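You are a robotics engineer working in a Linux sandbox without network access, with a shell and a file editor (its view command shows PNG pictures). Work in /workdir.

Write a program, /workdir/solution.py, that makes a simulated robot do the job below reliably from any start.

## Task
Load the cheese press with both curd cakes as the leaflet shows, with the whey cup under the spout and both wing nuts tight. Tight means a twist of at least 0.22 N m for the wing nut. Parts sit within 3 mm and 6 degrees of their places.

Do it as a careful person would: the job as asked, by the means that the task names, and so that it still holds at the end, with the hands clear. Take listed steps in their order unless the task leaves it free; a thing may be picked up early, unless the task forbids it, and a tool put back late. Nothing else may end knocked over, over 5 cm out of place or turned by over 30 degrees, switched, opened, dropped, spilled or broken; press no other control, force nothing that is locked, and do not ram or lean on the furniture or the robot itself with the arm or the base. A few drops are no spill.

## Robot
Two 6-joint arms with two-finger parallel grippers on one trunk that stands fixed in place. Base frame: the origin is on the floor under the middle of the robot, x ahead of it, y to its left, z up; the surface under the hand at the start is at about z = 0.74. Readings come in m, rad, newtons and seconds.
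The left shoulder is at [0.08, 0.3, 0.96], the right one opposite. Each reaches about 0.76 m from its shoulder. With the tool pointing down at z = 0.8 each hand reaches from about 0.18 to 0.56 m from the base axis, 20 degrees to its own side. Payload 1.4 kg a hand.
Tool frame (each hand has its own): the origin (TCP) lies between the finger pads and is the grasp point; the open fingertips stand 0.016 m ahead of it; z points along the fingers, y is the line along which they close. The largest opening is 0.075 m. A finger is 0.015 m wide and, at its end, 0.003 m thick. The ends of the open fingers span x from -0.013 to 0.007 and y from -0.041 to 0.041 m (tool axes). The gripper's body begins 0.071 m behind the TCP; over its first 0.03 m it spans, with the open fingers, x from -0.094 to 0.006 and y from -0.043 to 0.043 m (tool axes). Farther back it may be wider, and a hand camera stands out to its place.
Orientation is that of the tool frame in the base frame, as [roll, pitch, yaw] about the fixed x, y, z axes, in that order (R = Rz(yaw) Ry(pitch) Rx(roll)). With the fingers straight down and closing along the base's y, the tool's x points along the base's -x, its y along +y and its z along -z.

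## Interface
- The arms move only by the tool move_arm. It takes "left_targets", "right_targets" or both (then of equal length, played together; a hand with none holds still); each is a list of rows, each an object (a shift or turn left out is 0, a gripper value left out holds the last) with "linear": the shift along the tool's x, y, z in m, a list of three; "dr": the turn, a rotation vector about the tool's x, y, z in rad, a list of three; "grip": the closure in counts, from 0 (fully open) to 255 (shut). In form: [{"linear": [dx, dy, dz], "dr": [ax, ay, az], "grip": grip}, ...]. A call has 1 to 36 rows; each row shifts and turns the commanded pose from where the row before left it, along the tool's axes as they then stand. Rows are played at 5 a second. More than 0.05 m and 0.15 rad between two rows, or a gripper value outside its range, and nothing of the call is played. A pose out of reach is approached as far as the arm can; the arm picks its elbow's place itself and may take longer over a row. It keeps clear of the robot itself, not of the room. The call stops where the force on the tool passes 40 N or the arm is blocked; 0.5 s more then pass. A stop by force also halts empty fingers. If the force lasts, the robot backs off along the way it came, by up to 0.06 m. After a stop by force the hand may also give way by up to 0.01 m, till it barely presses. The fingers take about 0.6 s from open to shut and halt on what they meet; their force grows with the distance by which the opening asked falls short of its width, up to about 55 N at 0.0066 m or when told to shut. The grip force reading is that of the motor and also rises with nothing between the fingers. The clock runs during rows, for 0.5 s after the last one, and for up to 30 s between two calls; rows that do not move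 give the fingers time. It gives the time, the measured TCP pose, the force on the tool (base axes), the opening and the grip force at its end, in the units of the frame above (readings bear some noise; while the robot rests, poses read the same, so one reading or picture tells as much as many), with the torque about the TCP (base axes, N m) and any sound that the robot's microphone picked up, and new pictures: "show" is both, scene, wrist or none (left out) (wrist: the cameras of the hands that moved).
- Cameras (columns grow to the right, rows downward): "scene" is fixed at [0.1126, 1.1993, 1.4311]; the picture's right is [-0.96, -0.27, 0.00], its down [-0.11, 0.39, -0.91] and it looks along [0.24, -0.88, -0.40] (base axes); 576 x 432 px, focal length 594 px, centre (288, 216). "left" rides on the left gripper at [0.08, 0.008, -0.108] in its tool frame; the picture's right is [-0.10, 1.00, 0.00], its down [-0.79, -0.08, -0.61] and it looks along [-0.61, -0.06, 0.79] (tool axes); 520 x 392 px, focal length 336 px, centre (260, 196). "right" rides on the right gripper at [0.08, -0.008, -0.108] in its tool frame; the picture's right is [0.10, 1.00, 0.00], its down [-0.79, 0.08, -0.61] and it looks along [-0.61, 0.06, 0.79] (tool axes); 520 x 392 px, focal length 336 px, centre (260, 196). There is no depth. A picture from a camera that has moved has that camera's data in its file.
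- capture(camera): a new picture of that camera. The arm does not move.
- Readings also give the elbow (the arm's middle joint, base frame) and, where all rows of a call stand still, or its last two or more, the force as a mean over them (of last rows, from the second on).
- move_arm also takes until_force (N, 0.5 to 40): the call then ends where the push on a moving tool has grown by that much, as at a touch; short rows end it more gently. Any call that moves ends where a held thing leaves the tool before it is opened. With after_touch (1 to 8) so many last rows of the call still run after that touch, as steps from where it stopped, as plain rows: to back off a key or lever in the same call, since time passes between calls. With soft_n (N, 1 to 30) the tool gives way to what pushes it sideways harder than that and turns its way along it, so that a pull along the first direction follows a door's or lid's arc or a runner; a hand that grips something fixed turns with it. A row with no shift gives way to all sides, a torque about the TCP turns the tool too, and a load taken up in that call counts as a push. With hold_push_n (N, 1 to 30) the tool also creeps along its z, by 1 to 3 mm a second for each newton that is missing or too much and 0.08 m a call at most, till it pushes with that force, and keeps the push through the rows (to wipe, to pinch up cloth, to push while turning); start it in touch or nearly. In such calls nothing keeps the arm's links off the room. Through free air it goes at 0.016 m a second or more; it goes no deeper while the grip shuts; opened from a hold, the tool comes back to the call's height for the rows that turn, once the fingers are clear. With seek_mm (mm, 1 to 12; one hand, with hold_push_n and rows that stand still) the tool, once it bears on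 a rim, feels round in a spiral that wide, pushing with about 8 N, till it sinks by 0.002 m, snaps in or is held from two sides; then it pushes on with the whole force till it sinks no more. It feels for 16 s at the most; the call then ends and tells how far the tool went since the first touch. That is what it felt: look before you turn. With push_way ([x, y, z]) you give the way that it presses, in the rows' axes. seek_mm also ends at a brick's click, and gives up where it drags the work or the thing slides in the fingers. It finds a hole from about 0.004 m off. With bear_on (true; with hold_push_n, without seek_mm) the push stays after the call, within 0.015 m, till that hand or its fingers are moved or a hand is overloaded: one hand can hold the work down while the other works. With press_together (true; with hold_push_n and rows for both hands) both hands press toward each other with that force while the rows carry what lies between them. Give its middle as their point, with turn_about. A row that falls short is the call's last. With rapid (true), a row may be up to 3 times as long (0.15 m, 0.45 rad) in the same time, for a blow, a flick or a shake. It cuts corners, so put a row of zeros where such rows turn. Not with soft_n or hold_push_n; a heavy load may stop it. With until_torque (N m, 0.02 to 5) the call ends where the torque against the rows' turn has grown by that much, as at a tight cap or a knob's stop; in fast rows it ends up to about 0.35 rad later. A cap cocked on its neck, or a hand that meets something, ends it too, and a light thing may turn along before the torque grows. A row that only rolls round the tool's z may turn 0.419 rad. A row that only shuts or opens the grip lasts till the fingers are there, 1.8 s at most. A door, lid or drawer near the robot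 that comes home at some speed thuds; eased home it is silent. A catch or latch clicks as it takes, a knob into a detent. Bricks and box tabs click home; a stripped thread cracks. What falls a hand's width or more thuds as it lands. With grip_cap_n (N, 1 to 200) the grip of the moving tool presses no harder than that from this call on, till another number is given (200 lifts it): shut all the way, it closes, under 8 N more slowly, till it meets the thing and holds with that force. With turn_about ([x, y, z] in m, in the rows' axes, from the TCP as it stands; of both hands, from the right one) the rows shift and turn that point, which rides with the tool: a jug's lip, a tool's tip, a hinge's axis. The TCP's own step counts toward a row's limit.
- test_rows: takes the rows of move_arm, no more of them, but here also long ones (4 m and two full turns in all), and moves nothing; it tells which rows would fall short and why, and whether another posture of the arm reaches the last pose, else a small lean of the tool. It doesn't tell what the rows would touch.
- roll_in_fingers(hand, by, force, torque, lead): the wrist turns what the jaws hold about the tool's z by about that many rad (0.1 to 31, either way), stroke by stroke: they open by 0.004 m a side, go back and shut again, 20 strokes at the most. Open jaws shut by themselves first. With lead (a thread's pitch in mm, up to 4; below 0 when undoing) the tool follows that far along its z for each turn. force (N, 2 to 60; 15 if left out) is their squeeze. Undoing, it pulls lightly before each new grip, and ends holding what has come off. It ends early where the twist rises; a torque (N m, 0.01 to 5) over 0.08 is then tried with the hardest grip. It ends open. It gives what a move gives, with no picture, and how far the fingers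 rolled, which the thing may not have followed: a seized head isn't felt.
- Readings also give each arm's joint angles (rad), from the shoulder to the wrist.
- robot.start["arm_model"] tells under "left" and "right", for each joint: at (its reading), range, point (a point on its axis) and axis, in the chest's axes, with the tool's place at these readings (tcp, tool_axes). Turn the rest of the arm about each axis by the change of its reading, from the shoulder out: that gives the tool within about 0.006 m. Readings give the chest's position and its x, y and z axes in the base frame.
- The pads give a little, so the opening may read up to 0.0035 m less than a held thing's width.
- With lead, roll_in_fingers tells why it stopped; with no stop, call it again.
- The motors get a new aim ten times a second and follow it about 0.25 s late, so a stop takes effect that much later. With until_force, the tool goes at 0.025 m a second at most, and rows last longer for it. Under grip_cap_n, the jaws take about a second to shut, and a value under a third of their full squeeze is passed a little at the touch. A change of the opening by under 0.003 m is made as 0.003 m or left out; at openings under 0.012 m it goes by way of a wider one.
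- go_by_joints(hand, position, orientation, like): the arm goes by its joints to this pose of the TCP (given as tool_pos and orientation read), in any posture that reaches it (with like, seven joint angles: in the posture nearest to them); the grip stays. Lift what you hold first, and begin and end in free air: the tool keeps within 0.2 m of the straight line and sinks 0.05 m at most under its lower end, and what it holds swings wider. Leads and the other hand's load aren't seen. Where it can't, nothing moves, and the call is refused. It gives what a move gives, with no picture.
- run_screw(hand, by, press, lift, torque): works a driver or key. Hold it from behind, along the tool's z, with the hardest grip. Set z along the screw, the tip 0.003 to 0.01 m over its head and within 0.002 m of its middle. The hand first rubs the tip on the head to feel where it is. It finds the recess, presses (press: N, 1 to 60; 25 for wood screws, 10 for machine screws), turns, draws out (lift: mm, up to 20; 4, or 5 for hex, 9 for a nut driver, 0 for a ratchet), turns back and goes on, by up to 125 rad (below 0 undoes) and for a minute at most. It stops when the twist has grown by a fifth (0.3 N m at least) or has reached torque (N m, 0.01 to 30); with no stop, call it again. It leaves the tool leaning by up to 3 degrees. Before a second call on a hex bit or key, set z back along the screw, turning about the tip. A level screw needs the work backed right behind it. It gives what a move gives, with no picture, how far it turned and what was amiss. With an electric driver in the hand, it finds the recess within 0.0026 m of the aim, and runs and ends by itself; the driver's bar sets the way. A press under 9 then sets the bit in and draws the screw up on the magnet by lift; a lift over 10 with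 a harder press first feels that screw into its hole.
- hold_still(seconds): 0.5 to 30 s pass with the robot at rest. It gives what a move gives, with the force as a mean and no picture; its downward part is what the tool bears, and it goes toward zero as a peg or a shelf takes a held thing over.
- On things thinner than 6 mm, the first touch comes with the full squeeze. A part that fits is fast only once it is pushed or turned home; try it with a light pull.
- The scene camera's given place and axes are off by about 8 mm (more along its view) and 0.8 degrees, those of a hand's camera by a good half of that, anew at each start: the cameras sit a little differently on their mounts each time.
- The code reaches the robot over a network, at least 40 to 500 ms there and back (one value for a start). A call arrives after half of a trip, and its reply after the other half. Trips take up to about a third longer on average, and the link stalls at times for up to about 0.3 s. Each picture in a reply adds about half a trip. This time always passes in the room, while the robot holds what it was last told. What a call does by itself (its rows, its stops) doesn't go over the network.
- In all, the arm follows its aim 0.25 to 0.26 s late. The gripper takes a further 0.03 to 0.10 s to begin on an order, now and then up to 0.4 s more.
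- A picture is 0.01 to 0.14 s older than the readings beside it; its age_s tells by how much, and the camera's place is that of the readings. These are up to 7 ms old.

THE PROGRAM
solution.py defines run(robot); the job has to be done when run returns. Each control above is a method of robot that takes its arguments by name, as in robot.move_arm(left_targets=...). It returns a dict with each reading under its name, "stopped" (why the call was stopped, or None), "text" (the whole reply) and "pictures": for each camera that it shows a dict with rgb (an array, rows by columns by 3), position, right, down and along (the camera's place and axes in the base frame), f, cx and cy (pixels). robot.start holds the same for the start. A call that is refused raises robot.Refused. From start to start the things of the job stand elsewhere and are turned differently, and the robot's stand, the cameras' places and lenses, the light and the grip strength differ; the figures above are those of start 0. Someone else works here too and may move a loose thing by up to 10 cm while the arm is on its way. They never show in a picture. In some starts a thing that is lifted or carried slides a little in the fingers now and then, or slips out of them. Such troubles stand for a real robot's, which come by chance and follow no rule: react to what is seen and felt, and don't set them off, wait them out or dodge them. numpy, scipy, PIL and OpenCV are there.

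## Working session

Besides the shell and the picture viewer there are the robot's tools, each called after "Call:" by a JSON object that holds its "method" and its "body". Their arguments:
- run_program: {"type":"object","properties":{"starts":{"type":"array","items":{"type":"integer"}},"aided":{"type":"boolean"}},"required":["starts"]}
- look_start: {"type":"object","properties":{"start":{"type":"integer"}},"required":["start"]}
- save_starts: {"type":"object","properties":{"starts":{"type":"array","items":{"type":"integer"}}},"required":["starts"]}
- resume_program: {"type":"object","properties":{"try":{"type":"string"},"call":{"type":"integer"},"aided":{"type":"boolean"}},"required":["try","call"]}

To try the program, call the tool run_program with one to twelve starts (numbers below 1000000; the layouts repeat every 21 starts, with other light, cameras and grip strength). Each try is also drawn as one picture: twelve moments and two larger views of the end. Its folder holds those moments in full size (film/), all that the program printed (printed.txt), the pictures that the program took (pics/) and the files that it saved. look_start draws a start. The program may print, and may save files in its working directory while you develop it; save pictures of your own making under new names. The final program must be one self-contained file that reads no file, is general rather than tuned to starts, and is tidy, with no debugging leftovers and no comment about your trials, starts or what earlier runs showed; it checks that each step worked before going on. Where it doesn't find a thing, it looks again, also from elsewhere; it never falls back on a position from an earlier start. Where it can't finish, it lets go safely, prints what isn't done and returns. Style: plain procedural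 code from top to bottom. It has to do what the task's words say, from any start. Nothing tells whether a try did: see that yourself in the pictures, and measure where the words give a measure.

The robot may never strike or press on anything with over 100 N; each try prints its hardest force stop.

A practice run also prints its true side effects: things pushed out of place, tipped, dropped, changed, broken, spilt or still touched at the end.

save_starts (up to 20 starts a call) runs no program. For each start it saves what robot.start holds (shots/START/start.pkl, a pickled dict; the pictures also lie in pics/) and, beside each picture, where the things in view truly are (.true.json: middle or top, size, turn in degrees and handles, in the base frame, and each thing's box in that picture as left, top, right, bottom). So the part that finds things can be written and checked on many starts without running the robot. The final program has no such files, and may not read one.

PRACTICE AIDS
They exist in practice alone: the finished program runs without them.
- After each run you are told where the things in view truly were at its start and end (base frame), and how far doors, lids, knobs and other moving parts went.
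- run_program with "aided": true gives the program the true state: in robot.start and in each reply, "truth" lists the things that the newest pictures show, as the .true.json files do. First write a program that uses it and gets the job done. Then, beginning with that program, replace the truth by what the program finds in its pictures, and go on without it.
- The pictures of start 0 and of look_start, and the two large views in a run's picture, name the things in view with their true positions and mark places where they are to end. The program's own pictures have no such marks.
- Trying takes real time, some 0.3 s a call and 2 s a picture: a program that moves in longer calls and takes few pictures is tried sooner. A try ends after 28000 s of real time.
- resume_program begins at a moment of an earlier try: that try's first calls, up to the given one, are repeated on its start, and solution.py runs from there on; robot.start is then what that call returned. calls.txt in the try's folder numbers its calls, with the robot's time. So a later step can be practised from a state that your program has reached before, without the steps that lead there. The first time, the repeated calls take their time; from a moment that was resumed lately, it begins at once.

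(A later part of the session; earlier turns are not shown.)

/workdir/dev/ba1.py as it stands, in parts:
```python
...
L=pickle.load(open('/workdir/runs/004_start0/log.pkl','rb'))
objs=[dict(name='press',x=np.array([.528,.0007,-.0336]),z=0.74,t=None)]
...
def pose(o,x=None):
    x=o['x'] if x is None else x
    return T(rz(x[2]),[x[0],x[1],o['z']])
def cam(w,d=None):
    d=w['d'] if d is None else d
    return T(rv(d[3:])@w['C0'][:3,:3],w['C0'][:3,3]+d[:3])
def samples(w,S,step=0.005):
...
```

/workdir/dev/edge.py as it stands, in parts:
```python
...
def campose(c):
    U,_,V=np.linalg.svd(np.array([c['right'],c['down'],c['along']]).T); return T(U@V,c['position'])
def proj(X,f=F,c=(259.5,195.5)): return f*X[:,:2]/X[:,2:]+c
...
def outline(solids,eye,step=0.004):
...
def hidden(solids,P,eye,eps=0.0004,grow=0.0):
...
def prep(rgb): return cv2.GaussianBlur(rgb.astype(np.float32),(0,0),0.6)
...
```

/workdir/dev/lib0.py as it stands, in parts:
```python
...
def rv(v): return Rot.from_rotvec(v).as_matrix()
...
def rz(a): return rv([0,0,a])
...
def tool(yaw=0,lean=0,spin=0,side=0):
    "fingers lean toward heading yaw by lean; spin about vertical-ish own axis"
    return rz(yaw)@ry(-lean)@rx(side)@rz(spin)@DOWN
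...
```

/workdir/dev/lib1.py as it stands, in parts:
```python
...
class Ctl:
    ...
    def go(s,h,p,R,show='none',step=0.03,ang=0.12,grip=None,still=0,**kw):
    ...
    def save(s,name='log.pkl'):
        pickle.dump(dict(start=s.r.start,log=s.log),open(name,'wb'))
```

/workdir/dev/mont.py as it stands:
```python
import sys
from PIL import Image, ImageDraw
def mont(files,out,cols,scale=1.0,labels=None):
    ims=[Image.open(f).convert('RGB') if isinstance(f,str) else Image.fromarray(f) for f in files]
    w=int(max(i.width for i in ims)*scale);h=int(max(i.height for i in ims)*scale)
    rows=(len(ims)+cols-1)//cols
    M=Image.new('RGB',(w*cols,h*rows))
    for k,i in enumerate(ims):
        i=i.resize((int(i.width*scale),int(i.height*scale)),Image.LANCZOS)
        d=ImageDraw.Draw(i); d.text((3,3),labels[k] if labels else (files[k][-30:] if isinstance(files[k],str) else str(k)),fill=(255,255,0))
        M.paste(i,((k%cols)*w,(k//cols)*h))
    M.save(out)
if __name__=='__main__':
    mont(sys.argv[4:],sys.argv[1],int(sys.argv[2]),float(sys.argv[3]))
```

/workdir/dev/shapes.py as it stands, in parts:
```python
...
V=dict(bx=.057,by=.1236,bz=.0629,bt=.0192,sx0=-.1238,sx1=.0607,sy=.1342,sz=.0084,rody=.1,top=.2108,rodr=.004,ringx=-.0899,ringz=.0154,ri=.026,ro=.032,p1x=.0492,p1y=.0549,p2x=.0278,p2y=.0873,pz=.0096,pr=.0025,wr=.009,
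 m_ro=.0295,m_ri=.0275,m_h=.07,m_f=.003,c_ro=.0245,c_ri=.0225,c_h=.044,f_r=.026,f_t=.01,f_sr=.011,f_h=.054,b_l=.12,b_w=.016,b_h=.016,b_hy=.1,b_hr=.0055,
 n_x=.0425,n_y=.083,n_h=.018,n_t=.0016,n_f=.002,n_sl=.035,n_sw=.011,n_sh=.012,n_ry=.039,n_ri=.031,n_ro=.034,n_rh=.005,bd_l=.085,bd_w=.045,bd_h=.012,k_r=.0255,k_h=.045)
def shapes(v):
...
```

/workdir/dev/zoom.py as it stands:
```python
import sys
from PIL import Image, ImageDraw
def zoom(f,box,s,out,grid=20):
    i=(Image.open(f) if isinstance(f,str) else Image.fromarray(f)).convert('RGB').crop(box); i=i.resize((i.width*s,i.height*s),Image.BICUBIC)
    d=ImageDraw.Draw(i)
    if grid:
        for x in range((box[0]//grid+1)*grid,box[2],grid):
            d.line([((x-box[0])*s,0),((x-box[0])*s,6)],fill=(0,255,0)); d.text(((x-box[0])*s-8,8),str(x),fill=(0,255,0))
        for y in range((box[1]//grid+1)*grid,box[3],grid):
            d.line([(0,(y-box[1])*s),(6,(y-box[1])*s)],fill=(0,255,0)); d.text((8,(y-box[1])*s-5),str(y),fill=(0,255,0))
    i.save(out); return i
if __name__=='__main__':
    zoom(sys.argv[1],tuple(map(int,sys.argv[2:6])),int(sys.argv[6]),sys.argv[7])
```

View /workdir/dev/m.png

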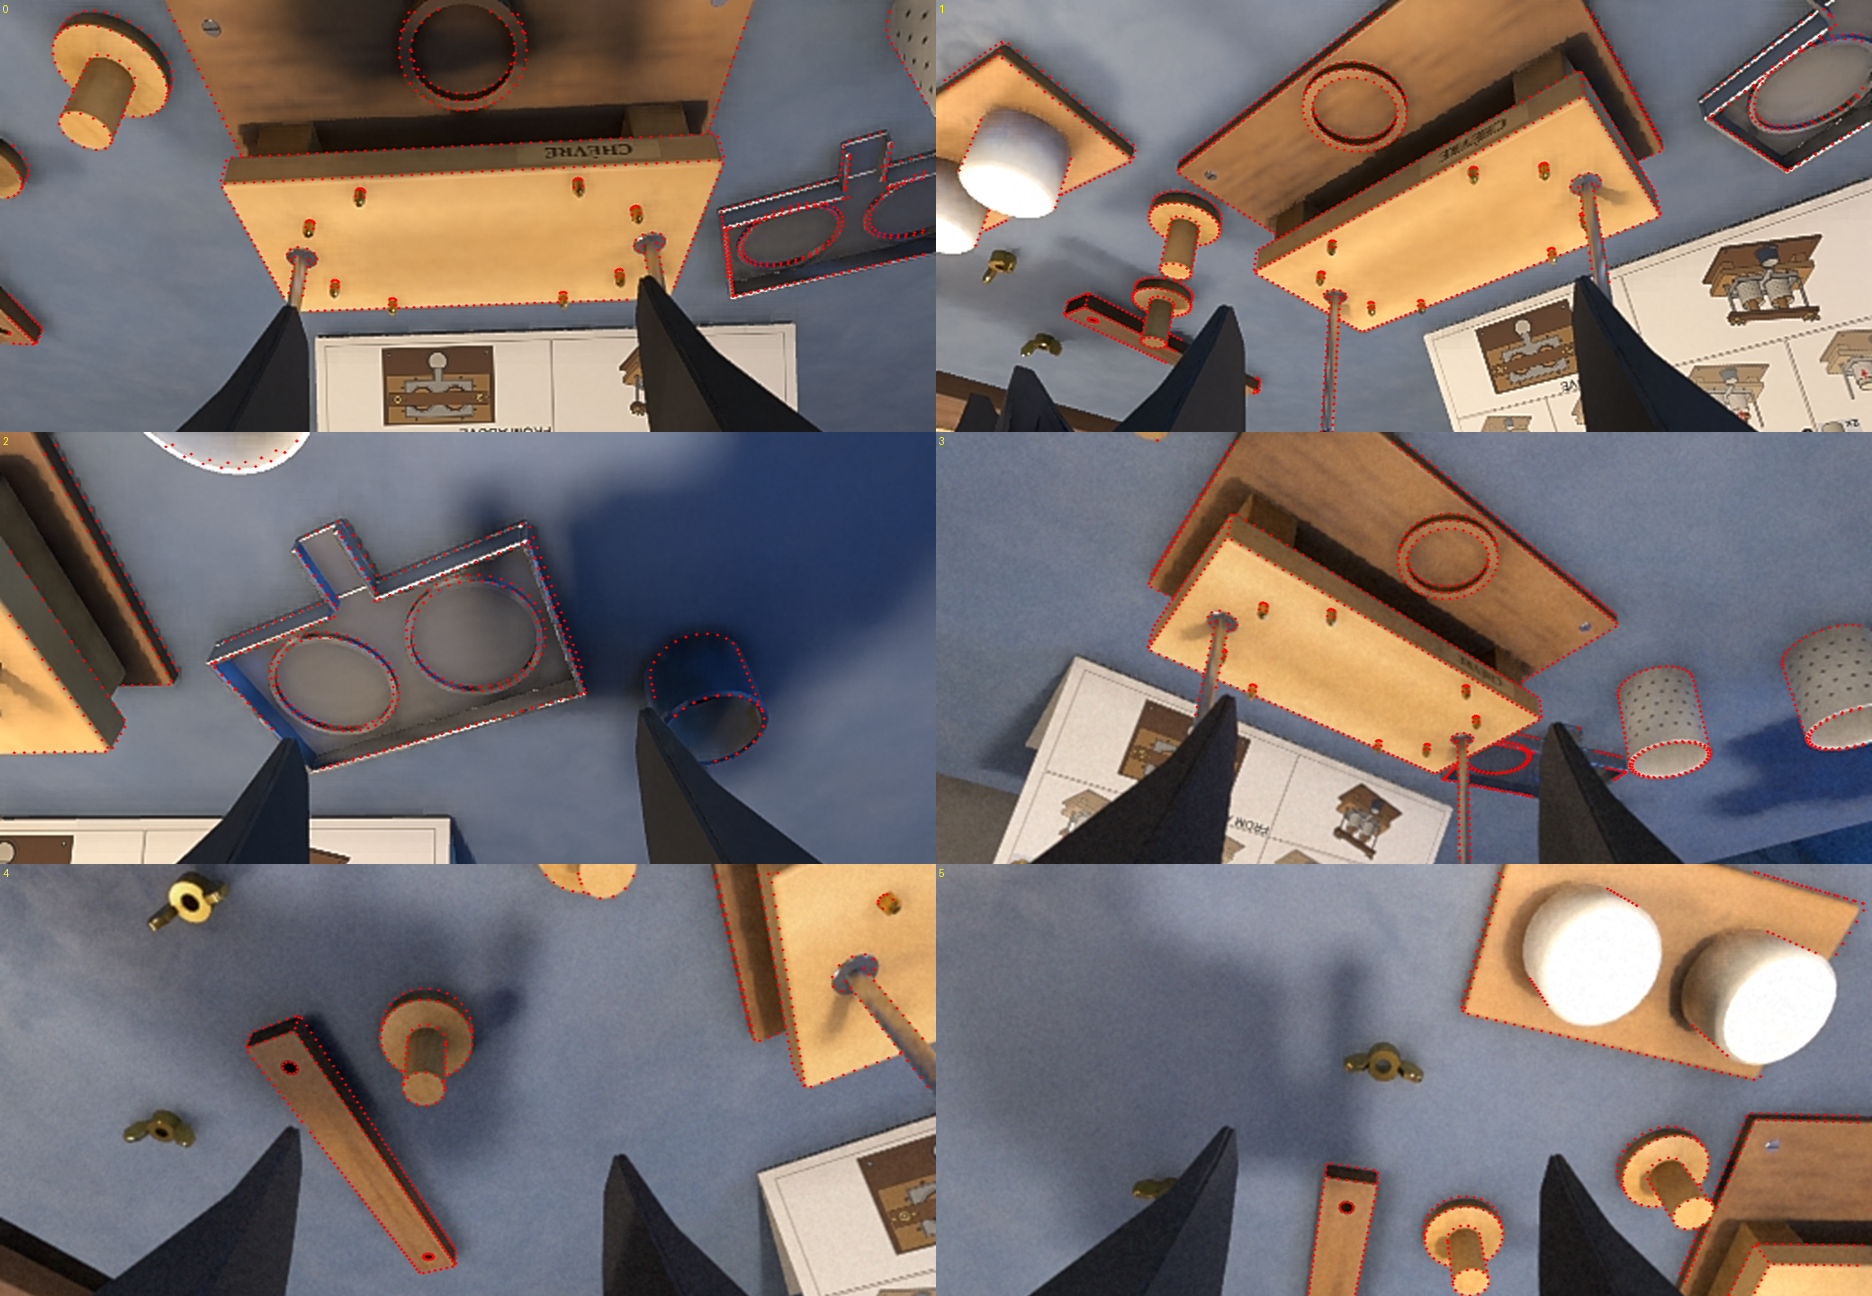

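```bash
cd /workdir/dev; cat > kin1.py <<'E'
from ba1 import *
V2,o2,ds=pickle.load(open('d2.pkl','rb'))
V.update(V2);objs[:]=o2
S=shapes(V)
np.set_printoptions(precision=1)
for h in ('left','right'):
    a=Arm(L['start'],h);data=[];prev=a.q0
    for w,d in zip(views,ds):
        if w['h']!=h: continue
        w['d']=d;C=cam(w)
        sm=samples(w,S);P=np.vstack([app(pose(objs[s[0]]),s[4]) for s in sm]);uv=np.vstack([s[2] for s in sm]);n=np.vstack([s[3] for s in sm])
        Jm=np.array([((proj(app(inv(cam(w,d+1e-6*e)),P))-uv)*n).sum(1)/1e-6 for e in np.eye(6)]).T
        H=Jm.T@Jm/1.5**2;W=np.linalg.cholesky(np.linalg.inv(np.linalg.inv(H)+np.diag([.0005]*3+[.001]*3)**2)).T
        pm=np.array(w['e']['d'][h+'_tool_pos']);Rm=Rot.from_euler('xyz',w['e']['d'][h+'_orientation']).as_matrix()
        q,_=a.ik(pm,Rm,w['q'],0)
        p,R,Jq,Pj=a.fk(q,True)
        # gravity torque: rough link masses
        com=[((Pj[1]+Pj[2])/2,1.0,1),((Pj[2]+Pj[3])/2,0.9,2),(Pj[4],0.45,3),(Pj[5],0.4,4),(Pj[5]+R[:,2]*0.04,0.7,5)]
        tau=np.array([sum(m*Jq[3:,j]@np.cross(c-Pj[j],[0,0,-9.81]) for c,m,k in com if k>=j) for j in range(6)])
        Cr=w['C0'];A=np.vstack([np.cross(Jq[3:].T,Cr[:3,3]-Pj).T,Jq[3:]])
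        B=np.zeros((6,6));B[:3,:3]=R;B[3:,3:]=R
        data.append((A,B,W,d,tau,np.sign(q-prev)));prev=q
    for mode in ('off','off+sag','off+sag+bl'):
        rows=[];y=[]
        f=lambda A,B,tau,sg:np.hstack([A,B]+([A*tau] if 'sag' in mode else [])+([A*sg] if 'bl' in mode else []))
        for A,B,W,d,tau,sg in data: rows.append(W@f(A,B,tau,sg));y.append(W@d)
        pr=np.r_[[.05]*6,[.004]*3,[.008]*3,[.01]*6*('sag' in mode),[.01]*6*('bl' in mode)]
        M=np.vstack(rows+[np.diag(1/pr)]);yy=np.concatenate(y+[0*pr]);x=np.linalg.lstsq(M,yy,rcond=None)[0]
        print(h,mode,'chi',np.sqrt(np.mean((M@x-yy)**2)));print(x.reshape(-1,6)*1e3)
        if mode!='off':
            for A,B,W,d,tau,sg in data:
                r=d-f(A,B,tau,sg)@x
                jr=np.linalg.solve((W@A).T@(W@A)+np.eye(6)/.01**2,(W@A).T@W@r)
                if mode=='off+sag': print('   ',r*1e3,'joint',jr*1e3,sg.astype(int),tau,round(np.linalg.norm(W@r),1),round(np.linalg.norm(W@(r-A@jr)),1))
E
python3 kin1.py
```

```text
left off chi 2.6196613577853527
[[-17.1   0.6  19.8 -27.7 -29.1  36.9]
 [ -6.2  -0.9   5.   -2.5   0.   -1. ]]
left off+sag chi 2.2836575368341316
[[-17.6  -9.4 -15.  -20.2 -28.9  37. ]
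 [ -5.8  -1.    8.3  -1.7   0.1  -0.7]
 [  0.    0.9   4.8   6.8   7.7  -0. ]]
    [-0.4  0.5  0.5  1.1  1.5  2.6] joint [-2.1 -0.9  0.3  2.   1.1  0.5] [ 1  1 -1  1 -1 -1] [ 0.   8.4  4.9  0.2 -0.   0. ] 3.0 0.1
    [ 1.3  1.  -2.3  0.9 -8.2 -0.3] joint [ -2.3   1.2   3.1 -11.6   0.8  -2.7] [-1 -1  1  1 -1  1] [ 0.   6.2  5.5  0.5 -0.   0. ] 7.0 0.6
    [-3.4  0.4 -2.2  3.7 -5.6  0.5] joint [ 5.9 -7.9 16.3 -6.7  7.3  4.5] [ 1  1 -1 -1  1  1] [ 0.   9.1  5.6  0.7 -0.2  0. ] 7.1 1.6
    [-2.3 -0.7 -1.4  4.4 -5.1 -2.6] joint [ 7.9 -3.2  7.8 -4.4  8.   1.2] [-1 -1  1 -1 -1 -1] [ 0.   7.4  5.9  1.1 -0.1  0. ] 7.0 0.6
    [ 1.  -0.8  0.1  2.  -1.4 -1.6] joint [ 1.8  4.1 -3.7 -0.6  1.8 -1.6] [-1 -1  1 -1 -1 -1] [0.  5.4 6.1 1.4 0.  0. ] 3.4 0.2
    [-0.2 -0.8  0.9  3.7 -1.1 -1.1] joint [ 3.4 -1.4 -0.9  1.6  4.3  0.2] [-1  1 -1  1 -1 -1] [0.  7.6 5.8 1.  0.4 0. ] 3.6 0.1
    [-0.7  0.8 -1.1  1.7 -3.1 -3.2] joint [ 0.8 -3.8  6.8 -3.9  1.6 -3.4] [ 1 -1  1  1  1  1] [0.  6.1 5.9 0.9 0.  0. ] 4.5 0.5
    [-1.7 -0.3 -0.7 -2.7 -4.7 -3.9] joint [ 2.2 -6.7  7.9 -4.7 -2.2 -1.4] [-1  1 -1  1  1  1] [0.  7.7 5.3 0.4 0.  0. ] 5.0 1.0
    [-1.3  0.7  0.4 -4.2 -4.3  1. ] joint [-2.  -6.6  5.9 -3.  -3.4 -0.3] [ 1  1  1 -1  1  1] [ 0.   8.1  5.4  0.5 -0.1  0. ] 3.8 0.7
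    [ 0.4 -1.   0.   2.4 -2.1  1.2] joint [ 2.7  0.3 -0.4 -2.4  3.   3.3] [-1 -1  1 -1 -1 -1] [0.  8.1 5.5 0.5 0.1 0. ] 3.3 0.1
    [  2.5   2.3   0.2 -11.2   5.3  -1.7] joint [ -6.    9.5 -13.5   6.9 -11.7  -4.5] [ 1  1 -1 -1  1  1] [ 0.  10.   5.5  0.5  0.   0. ] 7.3 1.6
    [-0.1  0.6 -0.8 -0.9 -3.4  3. ] joint [-2.6 -1.1  2.6 -4.4 -0.7  0.3] [ 1 -1  1  1  1  1] [ 0.   8.5  5.   0.1  0.  -0. ] 3.4 0.3
    [-0.4 -1.1 -0.7 -6.5 -3.5 -0.3] joint [ 1.  -1.7  3.4 -2.1 -7.1  0.4] [-1  1 -1 -1  1  1] [0.  9.1 5.1 0.2 0.  0. ] 5.6 0.5
    [ 0.4  1.  -0.6 -4.2  5.7 13.4] joint [-8.4  6.3 -1.9  1.5 -3.4  4.8] [ 1 -1  1 -1 -1 -1] [ 0.   6.6  5.   0.1  0.  -0. ] 13.2 0.3
left off+sag+bl chi 1.8584999189898965
[[-17.4  -3.3  -5.  -20.9 -29.1  37.3]
 [ -5.5  -0.8   7.5  -1.9  -2.4  -0.6]
 [ -0.    0.5   2.9   6.7  10.3  -0. ]
 [ -2.7  -2.   -2.   -1.6  -2.8  -1.6]]
right off chi 2.6807636927415013
[[ -6.4   6.8  12.7 -12.2   0.7  15. ]
 [ -1.5   4.3  -5.    0.7  -4.8  -2.3]]
right off+sag chi 2.3393284855424072
[[ -6.8  -9.8 -55.3  -3.    1.4  14.8]
 [ -1.1   4.3  -1.2  -0.8  -2.9  -2.5]
 [ -0.    1.3  11.3   0.2   0.7  -0. ]]
    [-0.9  0.4 -0.2  0.9 -0.3 -1.1] joint [ 0.6 -2.   3.2 -0.6 -0.8  1.6] [ 1 -1  1 -1  1 -1] [ 0.   8.3  4.9  0.2 -0.   0. ] 2.0 0.3
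    [-0.3 -0.2 -1.4  1.5 -3.5  2.3] joint [ 0.4 -0.9  3.7 -5.  -1.4 -1.7] [-1 -1 -1  1 -1  1] [ 0.   6.4  5.4  0.5 -0.   0. ] 2.6 0.6
    [-3.3 -0.4 -0.9 -3.8 -8.8  0.4] joint [ 6.5 -9.6 13.1 -4.6  9.3  3.7] [ 1  1 -1 -1  1  1] [ 0.   9.1  5.6  0.7 -0.2  0. ] 6.3 1.3
    [-1.2 -1.3 -0.9 -3.3 -5.2  3.5] joint [ 2.1 -6.   9.3 -5.2  4.1 -4. ] [-1 -1  1 -1 -1 -1] [ 0.   7.4  5.9  1.  -0.2  0. ] 5.6 0.7
    [ 3.3 -2.4 -1.6 -0.5 -2.6  7.5] joint [ -9.2   5.1   0.7  -7.3  -9.7 -12.7] [-1 -1  1 -1 -1 -1] [0.  5.4 6.1 1.4 0.  0. ] 7.0 0.9
    [ 1.1 -0.1 -0.  -1.8 -1.5  2.3] joint [ 0.1  2.8 -3.   1.1  0.7 -3.6] [-1  1 -1  1 -1 -1] [0.  7.5 5.8 1.  0.4 0. ] 3.1 0.2
    [ 0.6 -1.8 -2.  -1.3 -3.8  4.4] joint [-2.7 -2.1  7.7 -7.   0.2 -7.5] [ 1 -1  1  1  1  1] [0.  6.1 5.9 0.9 0.  0. ] 5.5 0.7
    [-2.7 -0.5 -1.3  4.8 -4.8  1.2] joint [-0.1 -6.4  8.8 -3.8 -3.6 -0.7] [-1  1 -1  1  1  1] [0.  7.7 5.3 0.4 0.  0. ] 3.9 1.5
    [-2.2 -0.9  1.1  5.3 -6.  -2. ] joint [-1.9 -8.3  5.  -0.4 -3.4  1.2] [ 1  1  1 -1  1  1] [ 0.   8.1  5.4  0.5 -0.1  0. ] 4.9 1.0
    [ 0.2  1.5  0.7 -1.2 -2.5 -2.5] joint [ 3.5 -0.8 -1.9 -0.5  2.1  5.6] [-1 -1  1 -1 -1 -1] [0.  8.1 5.4 0.5 0.1 0. ] 4.1 0.2
    [  3.2   6.6  -0.2 -21.7   6.5  -5.2] joint [15.6  9.1 -9.1  0.8 23.3 15.9] [ 1  1 -1 -1  1  1] [ 0.  10.1  5.5  0.5  0.   0. ] 12.2 2.0
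    [-0.2 -0.  -1.6  2.3 -4.6 -2. ] joint [-0.6  0.3  2.6 -5.7 -1.9  1.2] [-1 -1  1  1  1  1] [ 0.   8.5  4.9  0.   0.  -0. ] 3.1 0.6
    [-0.2  2.8  1.8  2.1 -0.7 -1.9] joint [ 4.  -4.5  0.9  3.4 -3.7  5.7] [-1  1 -1 -1  1  1] [0.  9.1 5.2 0.2 0.  0. ] 6.2 0.4
    [  0.8   0.3   0.1   3.7   3.4 -12.9] joint [-4.5  4.4 -3.2  1.8 -3.7  8.4] [ 1 -1  1 -1 -1 -1] [ 0.   6.6  5.1  0.1  0.  -0. ] 11.5 0.5
right off+sag+bl chi 2.2062557286951696
[[ -6.5 -10.  -57.7  -2.2   1.8  15.2]
 [ -0.8   4.1  -1.4  -1.   -4.1  -2.3]
 [  0.    1.5  11.4   0.1   2.7  -0. ]
 [ -1.4  -1.3  -0.7  -0.8  -0.7  -0.4]]
```

```bash
cd /workdir/dev; cat > pp.py <<'E'
import ba1
from ba1 import *
V2,o2,ds=pickle.load(open('d2.pkl','rb'));V.update(V2);S=shapes(V)
np.set_printoptions(precision=3)
for s in range(20):
    d=pickle.load(open(f'/workdir/shots/{s}/start.pkl','rb'));c=d['pictures']['scene'];C0=campose(c)
    tr=json.load(open(f'/workdir/shots/{s}/pics/000_scene.true.json'))['things']
    # camera turn from the true boxes
    P=np.array([t['centre'] for t in tr if 'box' in t and t['name'] in('cheese mould','curd cake','wooden follower','whey cup')]);uv=np.array([[(t['box'][0]+t['box'][2])/2,(t['box'][1]+t['box'][3])/2] for t in tr if 'box' in t and t['name'] in('cheese mould','curd cake','wooden follower','whey cup')])
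    cc=(c['cx']-.5,c['cy']-.5);cm=lambda x:T(rv(x[3:])@C0[:3,:3],C0[:3,3]+x[:3])
    x=least_squares(lambda x:np.r_[(proj(app(inv(cm(x)),P),c['f'],cc)-uv).ravel(),x[:3]/.008,x[3:]/.014],np.zeros(6),loss='cauchy').x
    C=cm(x);im=cv2.GaussianBlur(prep(c['rgb']),(0,0),.7);gx=cv2.Sobel(im,-1,1,0)/8;gy=cv2.Sobel(im,-1,0,1)/8
    M=T(p=[.54,0,.74]);eye=app(inv(M),C[:3,3]);P,D,_=outline(S['press'],eye,.006);ok=~hidden(S['press'],P,eye);P,D=P[ok],D[ok]
    best=[]
    for yaw in np.arange(-.3,.31,.02):
        A=inv(C)@T(rz(yaw),[.54,0,.74]);t=proj(app(A,P+1e-4*D),c['f'],cc)-proj(app(A,P),c['f'],cc);t/=np.linalg.norm(t,axis=1)[:,None]
        for x in np.arange(.48,.60,.003):
            ys=np.arange(-.06,.06,.003)
            Pw=app(T(rz(yaw),[x,0,.74]),P)[None]+ys[:,None,None]*[0,1,0]
            u=np.clip(np.round(proj(app(inv(C),Pw.reshape(-1,3)),c['f'],cc)),0,(575,431)).astype(int).reshape(len(ys),-1,2)
            g=np.linalg.norm(-gx[u[...,1],u[...,0]]*t[:,1:]+gy[u[...,1],u[...,0]]*t[:,:1],axis=2);sc=np.mean(g/(g+8),1)
            best.append((sc.max(),x,ys[sc.argmax()],yaw))
    print(s,np.array(max(best)))
E
python3 pp.py
cd ..; cat > solution.py <<'E'
import sys,os; sys.path.insert(0,'/workdir/dev')
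from lib1 import *
def run(robot):
    c=Ctl(robot)
    for h,sg in (('left',1),('right',-1)):
        c.go(h,[0.36,0.3*sg,1.0],tool(0,0.5))
    # fingers against the leaflet
    h='left'
    c.go(h,[0.55,0.12,1.0],tool(-0.1,0.5))
    c.go(h,[0.60,0.12,0.99],tool(-0.1,0.55))
    for g in (0,50,100,150,200,255,0): c.go(h,*c.cmd[h],grip=g,still=4,show='wrist')
    c.go(h,[0.36,0.3,1.0],tool(0,0.5))
    c.go('right',[0.30,-0.22,1.0],tool(1.45,1.2))
    for R in (tool(0,0),tool(0.8,0),tool(1.57,0),tool(-0.8,0),tool(-1.57,0),tool(-1.57,0.9),tool(0,0.9)):
        c.go(h,[0.31,0.06,0.93],R,still=2)
        c.last=robot.capture(camera='right'); print(c.last.keys())
        c.log.append(dict(h='right',d=c.last,other=c.log[-1]['d'] if 'cmd' in c.log[-1] else None))
    c.save()
E
```

```text
0 [ 0.547  0.54  -0.006  0.   ]
1 [0.488 0.54  0.006 0.   ]
2 [ 0.545  0.54   0.054 -0.02 ]
3 [ 0.652  0.543 -0.003  0.   ]
4 [0.639 0.54  0.048 0.   ]
5 [0.71  0.54  0.006 0.   ]
6 [0.486 0.54  0.009 0.   ]
7 [0.649 0.537 0.006 0.02 ]
8 [0.709 0.543 0.009 0.   ]
9 [0.622 0.54  0.003 0.   ]
10 [0.671 0.543 0.042 0.02 ]
11 [ 0.71   0.54   0.006 -0.02 ]
12 [0.688 0.54  0.006 0.   ]
13 [0.544 0.54  0.006 0.   ]
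14 [0.668 0.594 0.006 0.   ]
15 [ 0.495  0.54  -0.003  0.   ]
16 [0.535 0.543 0.    0.02 ]
17 [0.588 0.543 0.006 0.02 ]
18 [0.613 0.537 0.057 0.   ]
19 [0.644 0.54  0.003 0.   ]
```

Call:
{"method": "run_program", "body": {"starts": [0], "aided": true}}

```text
start 0: the program ran to its end; ended at 52 s after 27 calls; force stops 0; side effects: none; picture: runs/007_start0/film.png
truly, at the start (base frame, m): whey pan middle [0.579, 0.25, 0.749], turned -70.0 degrees; cheese mould middle [0.331, 0.287, 0.775], turned -122.0 degrees; curd cake middle [0.337, -0.179, 0.774], turned -101.0 degrees; wooden follower middle [0.45, -0.178, 0.767], turned -63.0 degrees; cheese mould middle [0.442, 0.234, 0.775], turned -88.0 degrees; curd cake middle [0.321, -0.262, 0.774], turned -101.0 degrees; wooden follower middle [0.504, -0.297, 0.767], turned -80.0 degrees; pressure bar middle [0.576, -0.388, 0.748], turned -9.0 degrees; whey cup middle [0.605, 0.403, 0.762], turned -64.0 degrees; wing nut middle [0.477, -0.482, 0.751], turned -127.0 degrees; wing nut middle [0.386, -0.352, 0.751], turned -98.0 degrees; curd board middle [0.329, -0.22, 0.746], turned -101.0 degrees
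truly, at the end (base frame, m): whey pan middle [0.579, 0.25, 0.749], turned -70.0 degrees; cheese mould middle [0.331, 0.287, 0.775], turned -122.0 degrees; curd cake middle [0.337, -0.179, 0.774], turned -101.0 degrees; wooden follower middle [0.45, -0.178, 0.767], turned -63.0 degrees; cheese mould middle [0.442, 0.234, 0.775], turned -88.0 degrees; curd cake middle [0.321, -0.262, 0.774], turned -101.0 degrees; wooden follower middle [0.504, -0.297, 0.767], turned -80.0 degrees; pressure bar middle [0.576, -0.388, 0.748], turned -9.0 degrees; whey cup middle [0.605, 0.403, 0.762], turned -64.0 degrees; wing nut middle [0.477, -0.482, 0.751], turned -127.0 degrees; wing nut middle [0.386, -0.352, 0.751], turned -98.0 degrees; curd board middle [0.329, -0.22, 0.746], turned -101.0 degrees
.4146 -0.7698] F [1.2, -0.2, 0.6] q [0.363 0.969 0.325 1.312 1.681 0.227]
left t 14.8 cmd [0.6  0.12 0.99] err mm [-30.   -4.8  15.4] deg [-1.2659  0.4146 -0.7698] F [-1.9, -0.2, -1.3] q [0.363 0.967 0.33  1.311 1.682 0.227]
left t 16.8 cmd [0.6  0.12 0.99] err mm [-29.8  -4.8  15.2] deg [-1.2659  0.4146 -0.7698] F [-2.8, 1.4, -1.0] q [0.363 0.967 0.33  1.311 1.681 0.227]
left t 18.8 cmd [0.6  0.12 0.99] err mm [-30.   -4.6  15.2] deg [-1.1579  0.519  -0.7089] F [-2.6, 0.6, -0.8] q [0.363 0.967 0.33  1.311 1.681 0.227]
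left t 21.2 cmd [0.6  0.12 0.99] err mm [-30.1  -4.4  15.1] deg [-1.1579  0.519  -0.7089] F [-2.7, 0.6, -0.9] q [0.363 0.967 0.33  1.312 1.682 0.227]
left t 24.3 cmd [0.36 0.3  1.  ] err mm [-20.4   0.   20.5] deg [ 0.8852 -0.2232  1.2638] F [2.6, -1.9, 1.8] q [ 0.016 -0.258  1.922  0.974  1.602  0.026]
right t 27.8 cmd [ 0.3  -0.22  1.  ] err mm [-0.5 -3.3 -8. ] deg [-1.5214  1.4045 -0.9021] F [-3.0, 2.3, -0.9] q [-0.255 -0.054  2.086  1.4    0.419 -1.864]
left t 30.7 cmd [0.31 0.06 0.93] err mm [-29.2   6.3  13.8] deg [ 0.2073  0.2279 -0.7219] F [-1.3, 2.4, -0.7] q [0.724 0.323 1.592 1.23  1.571 0.712]
dict_keys(['stopped', 'text', 'taken', 'truth', 'pictures'])
left t 33.5 cmd [0.31 0.06 0.93] err mm [-34.6   1.6   9.4] deg [ 1.5609  1.9709 -1.519 ] F [2.5, -2.3, -0.1] q [0.698 0.244 1.714 1.227 1.569 1.471]
dict_keys(['stopped', 'text', 'taken', 'truth', 'pictures'])
left t 35.8 cmd [0.31 0.06 0.93] err mm [-33.3   4.   10.8] deg [  1.3979   2.4683 -13.6894] F [1.6, -2.9, 0.4] q [0.703 0.157 1.81  1.225 1.567 2.033]
dict_keys(['stopped', 'text', 'taken', 'truth', 'pictures'])
left t 41.2 cmd [0.31 0.06 0.93] err mm [-30.2   2.9  15.2] deg [ -0.1095   0.3228 -11.4928] F [-1.4, 1.5, -1.5] q [ 0.843  0.37   1.522  1.25   1.566 -0.157]
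dict_keys(['stopped', 'text', 'taken', 'truth', 'pictures'])
left t 44.0 cmd [0.31 0.06 0.93] err mm [-28.7   1.   10.7] deg [  0.9356   1.3273 -11.1387] F [3.3, -2.7, 1.5] q [ 0.922  0.346  1.578  1.246  1.566 -0.843]
dict_keys(['stopped', 'text', 'taken', 'truth', 'pictures'])
left t 47.0 cmd [0.31 0.06 0.93] err mm [-35.9   2.7   9.5] deg [  1.7332   3.4265 -12.387 ] F [2.7, -1.8, 1.8] q [ 0.527 -0.003  2.112  0.733  0.733 -1.094]
dict_keys(['stopped', 'text', 'taken', 'truth', 'pictures'])
left t 51.2 cmd [0.31 0.06 0.93] err mm [-35.5   2.2  11.5] deg [ -0.7176   1.6391 -13.6726] F [-0.1, 3.4, -0.8] q [ 1.061 -0.244  2.365  0.333  2.159  0.614]
dict_keys(['stopped', 'text', 'taken', 'truth', 'pictures'])
```

```bash
cd /workdir; ls runs/007_start0/pics/*png | xargs -n1 basename | tr '\n' ' '; python3 dev/mont.py dev/m.png 4 0.85 $(ls runs/007_start0/pics/*left.png | sed -n '2p;4p;5p;7p') $(ls runs/007_start0/pics/*right.png | tail -7)
```

```text
000_left.png 000_right.png 000_scene.png 006_left.png 007_left.png 008_left.png 010_left.png 011_left.png 012_left.png 014_left.png 020_right.png 022_right.png 025_right.png 028_right.png 030_right.png 033_right.png 035_right.png 
```

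View /workdir/dev/m.png

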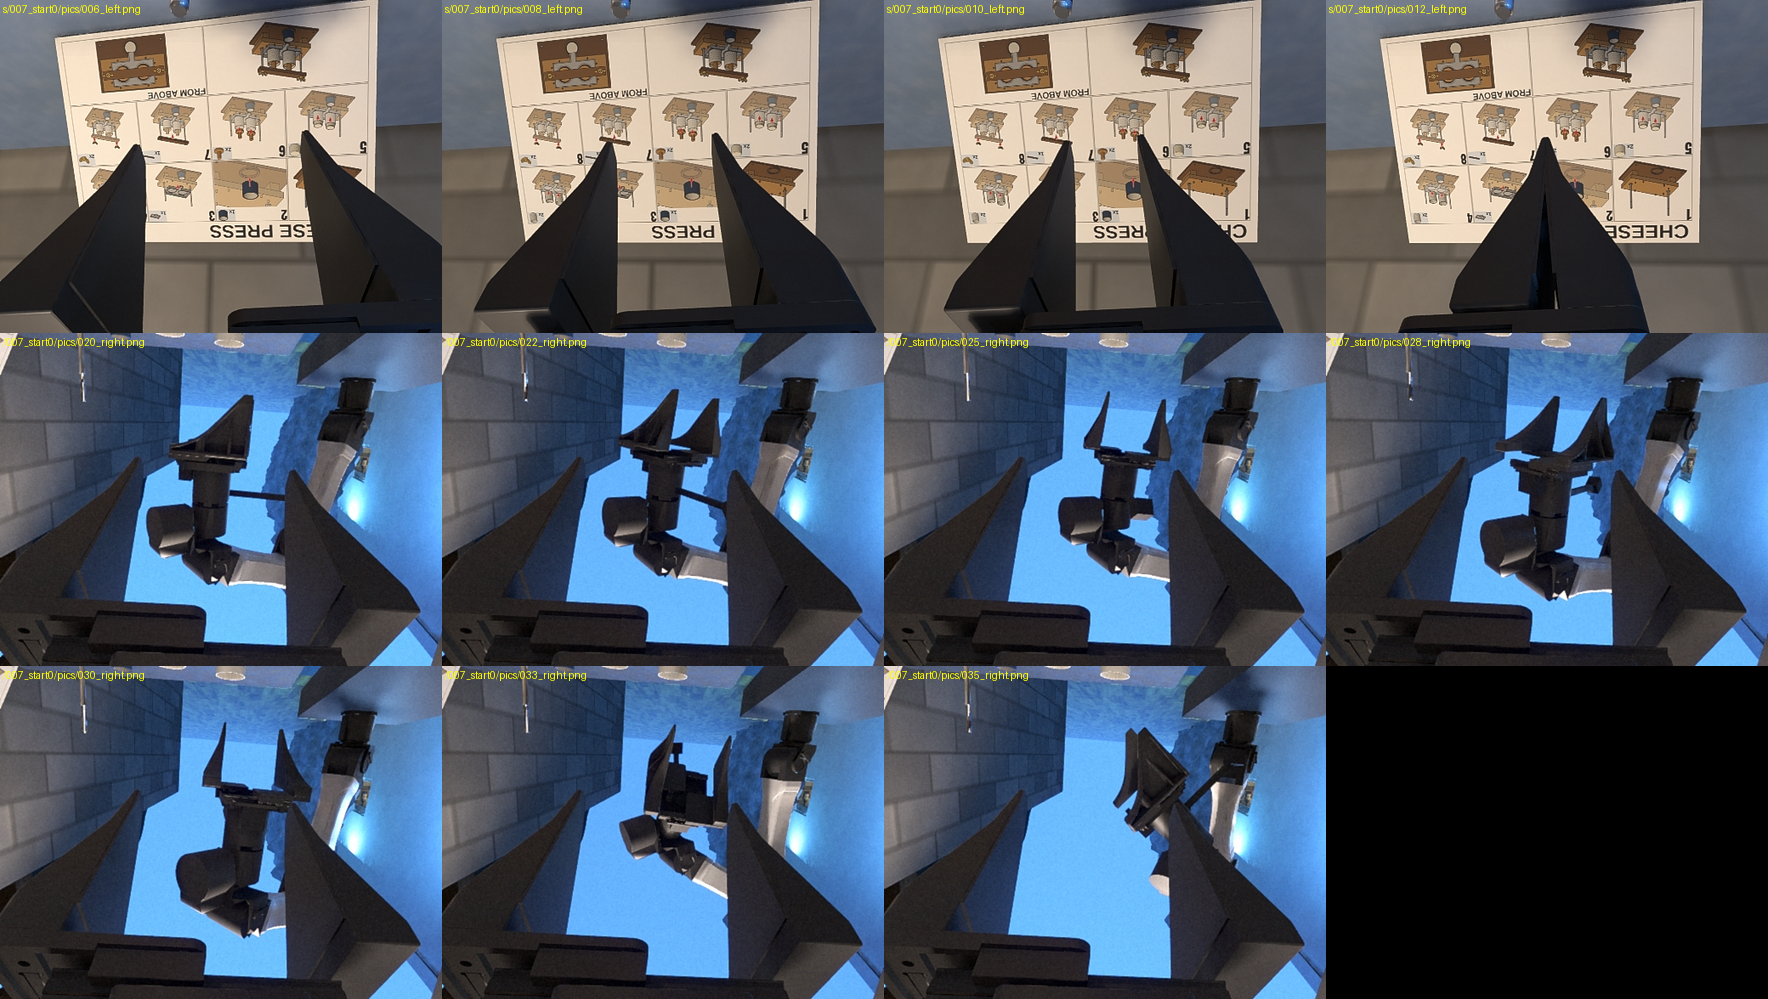

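```bash
cd /workdir; cat > dev/gz.py <<'E'
import sys; sys.path.insert(0,'/workdir/dev')
from zoom import zoom
from PIL import Image
import numpy as np
def g(f,gam=0.55): return (255*(np.array(Image.open(f).convert('RGB'))/255.)**gam).astype(np.uint8)
if __name__=='__main__':
    D='/workdir/runs/007_start0/pics/'
    a=zoom(g(D+'020_right.png'),(160,60,350,300),4,'/tmp/a.png');b=zoom(g(D+'025_right.png'),(200,60,350,300),4,'/tmp/a.png');c=zoom(g(D+'028_right.png'),(180,60,350,300),3,'/tmp/a.png')
    M=Image.new('RGB',(a.width+b.width+c.width,a.height));M.paste(a,(0,0));M.paste(b,(a.width,0));M.paste(c,(a.width+b.width,0));M.save('/workdir/dev/z.png')
    a=zoom(g(D+'006_left.png',.45),(0,140,520,392),3,'/workdir/dev/z2.png')
E
python3 dev/gz.py
```

```text
(no output)
```

View /workdir/dev/z.png

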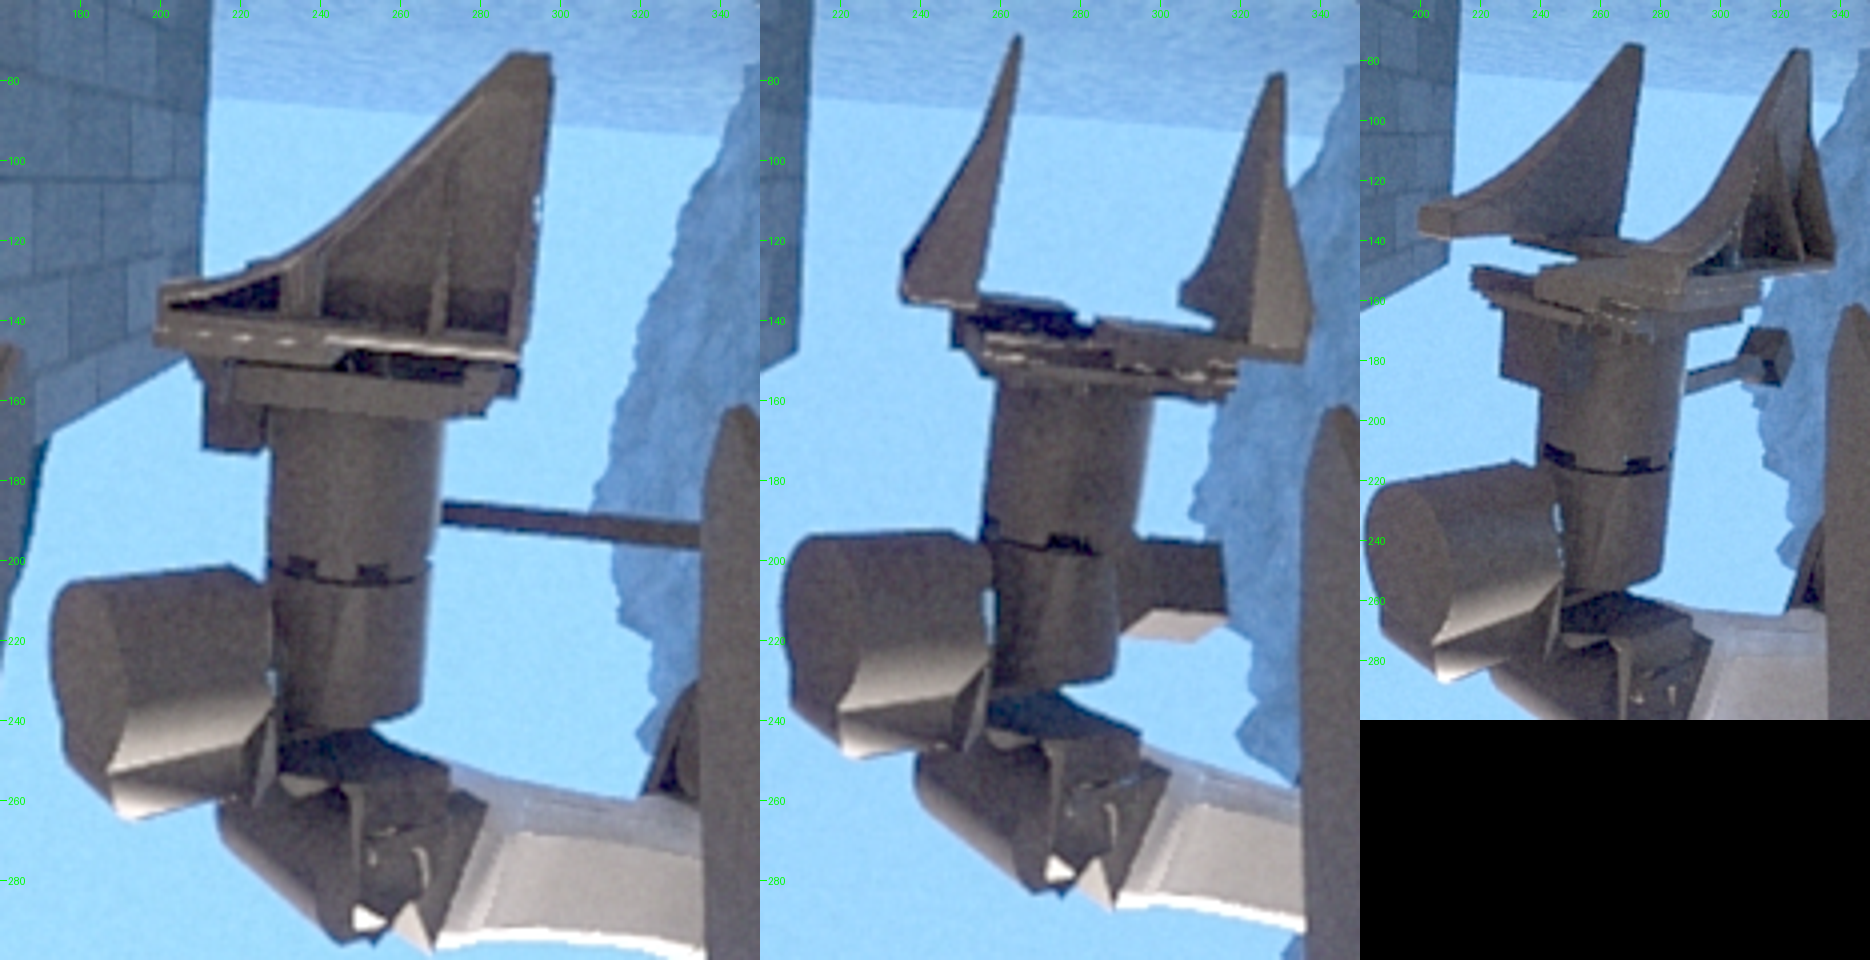

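View /workdir/dev/z2.png

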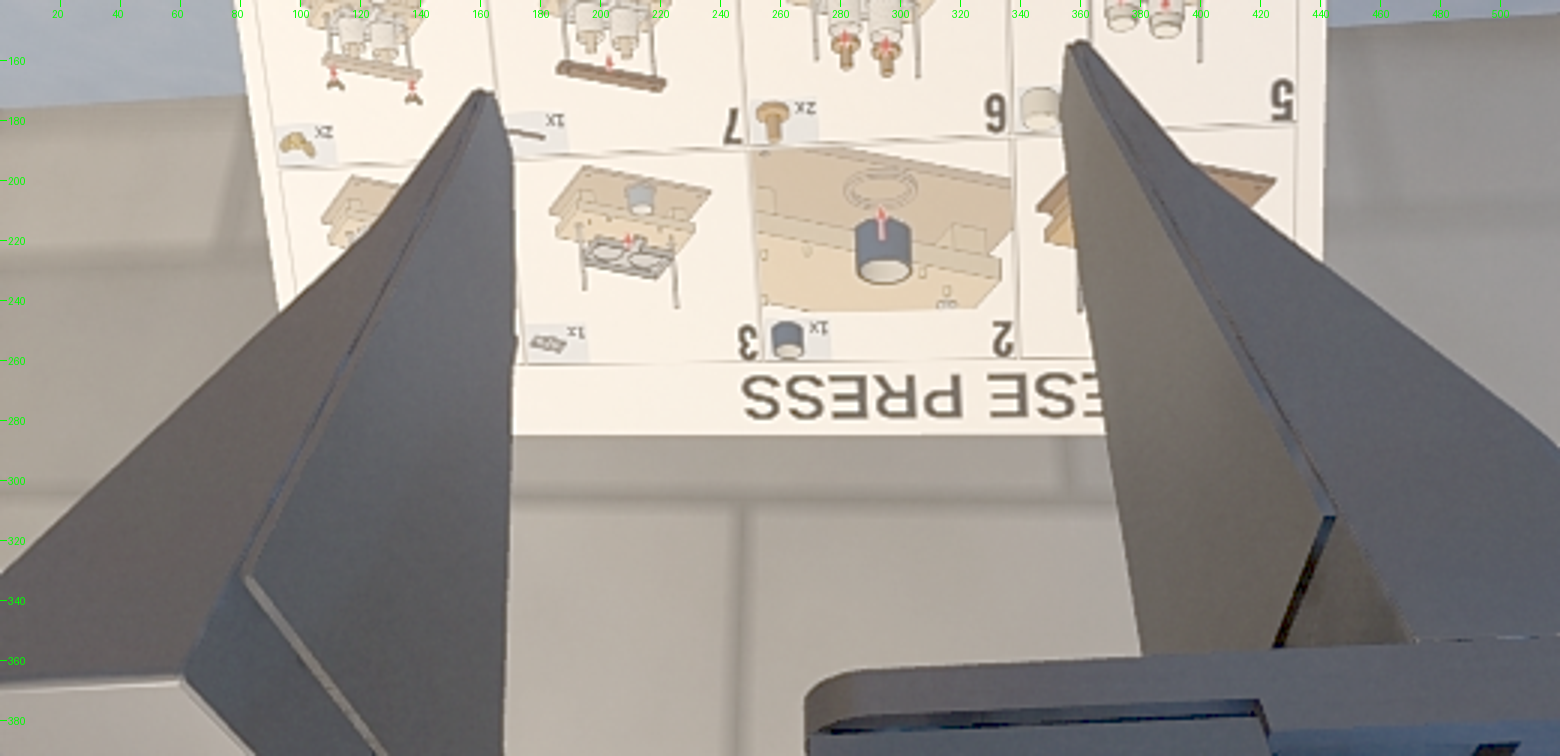

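Call:
{"method": "save_starts", "body": {"starts": [20,21,22,23,35,56]}}

```text
shots/20: start.pkl, pics/000_scene.true.json, pics/000_right.true.json, pics/000_left.true.json
shots/21: start.pkl, pics/000_scene.true.json, pics/000_right.true.json, pics/000_left.true.json
shots/22: start.pkl, pics/000_scene.true.json, pics/000_right.true.json, pics/000_left.true.json
shots/23: start.pkl, pics/000_scene.true.json, pics/000_right.true.json, pics/000_left.true.json
shots/35: start.pkl, pics/000_scene.true.json, pics/000_right.true.json, pics/000_left.true.json
shots/56: start.pkl, pics/000_scene.true.json, pics/000_right.true.json, pics/000_left.true.json
```

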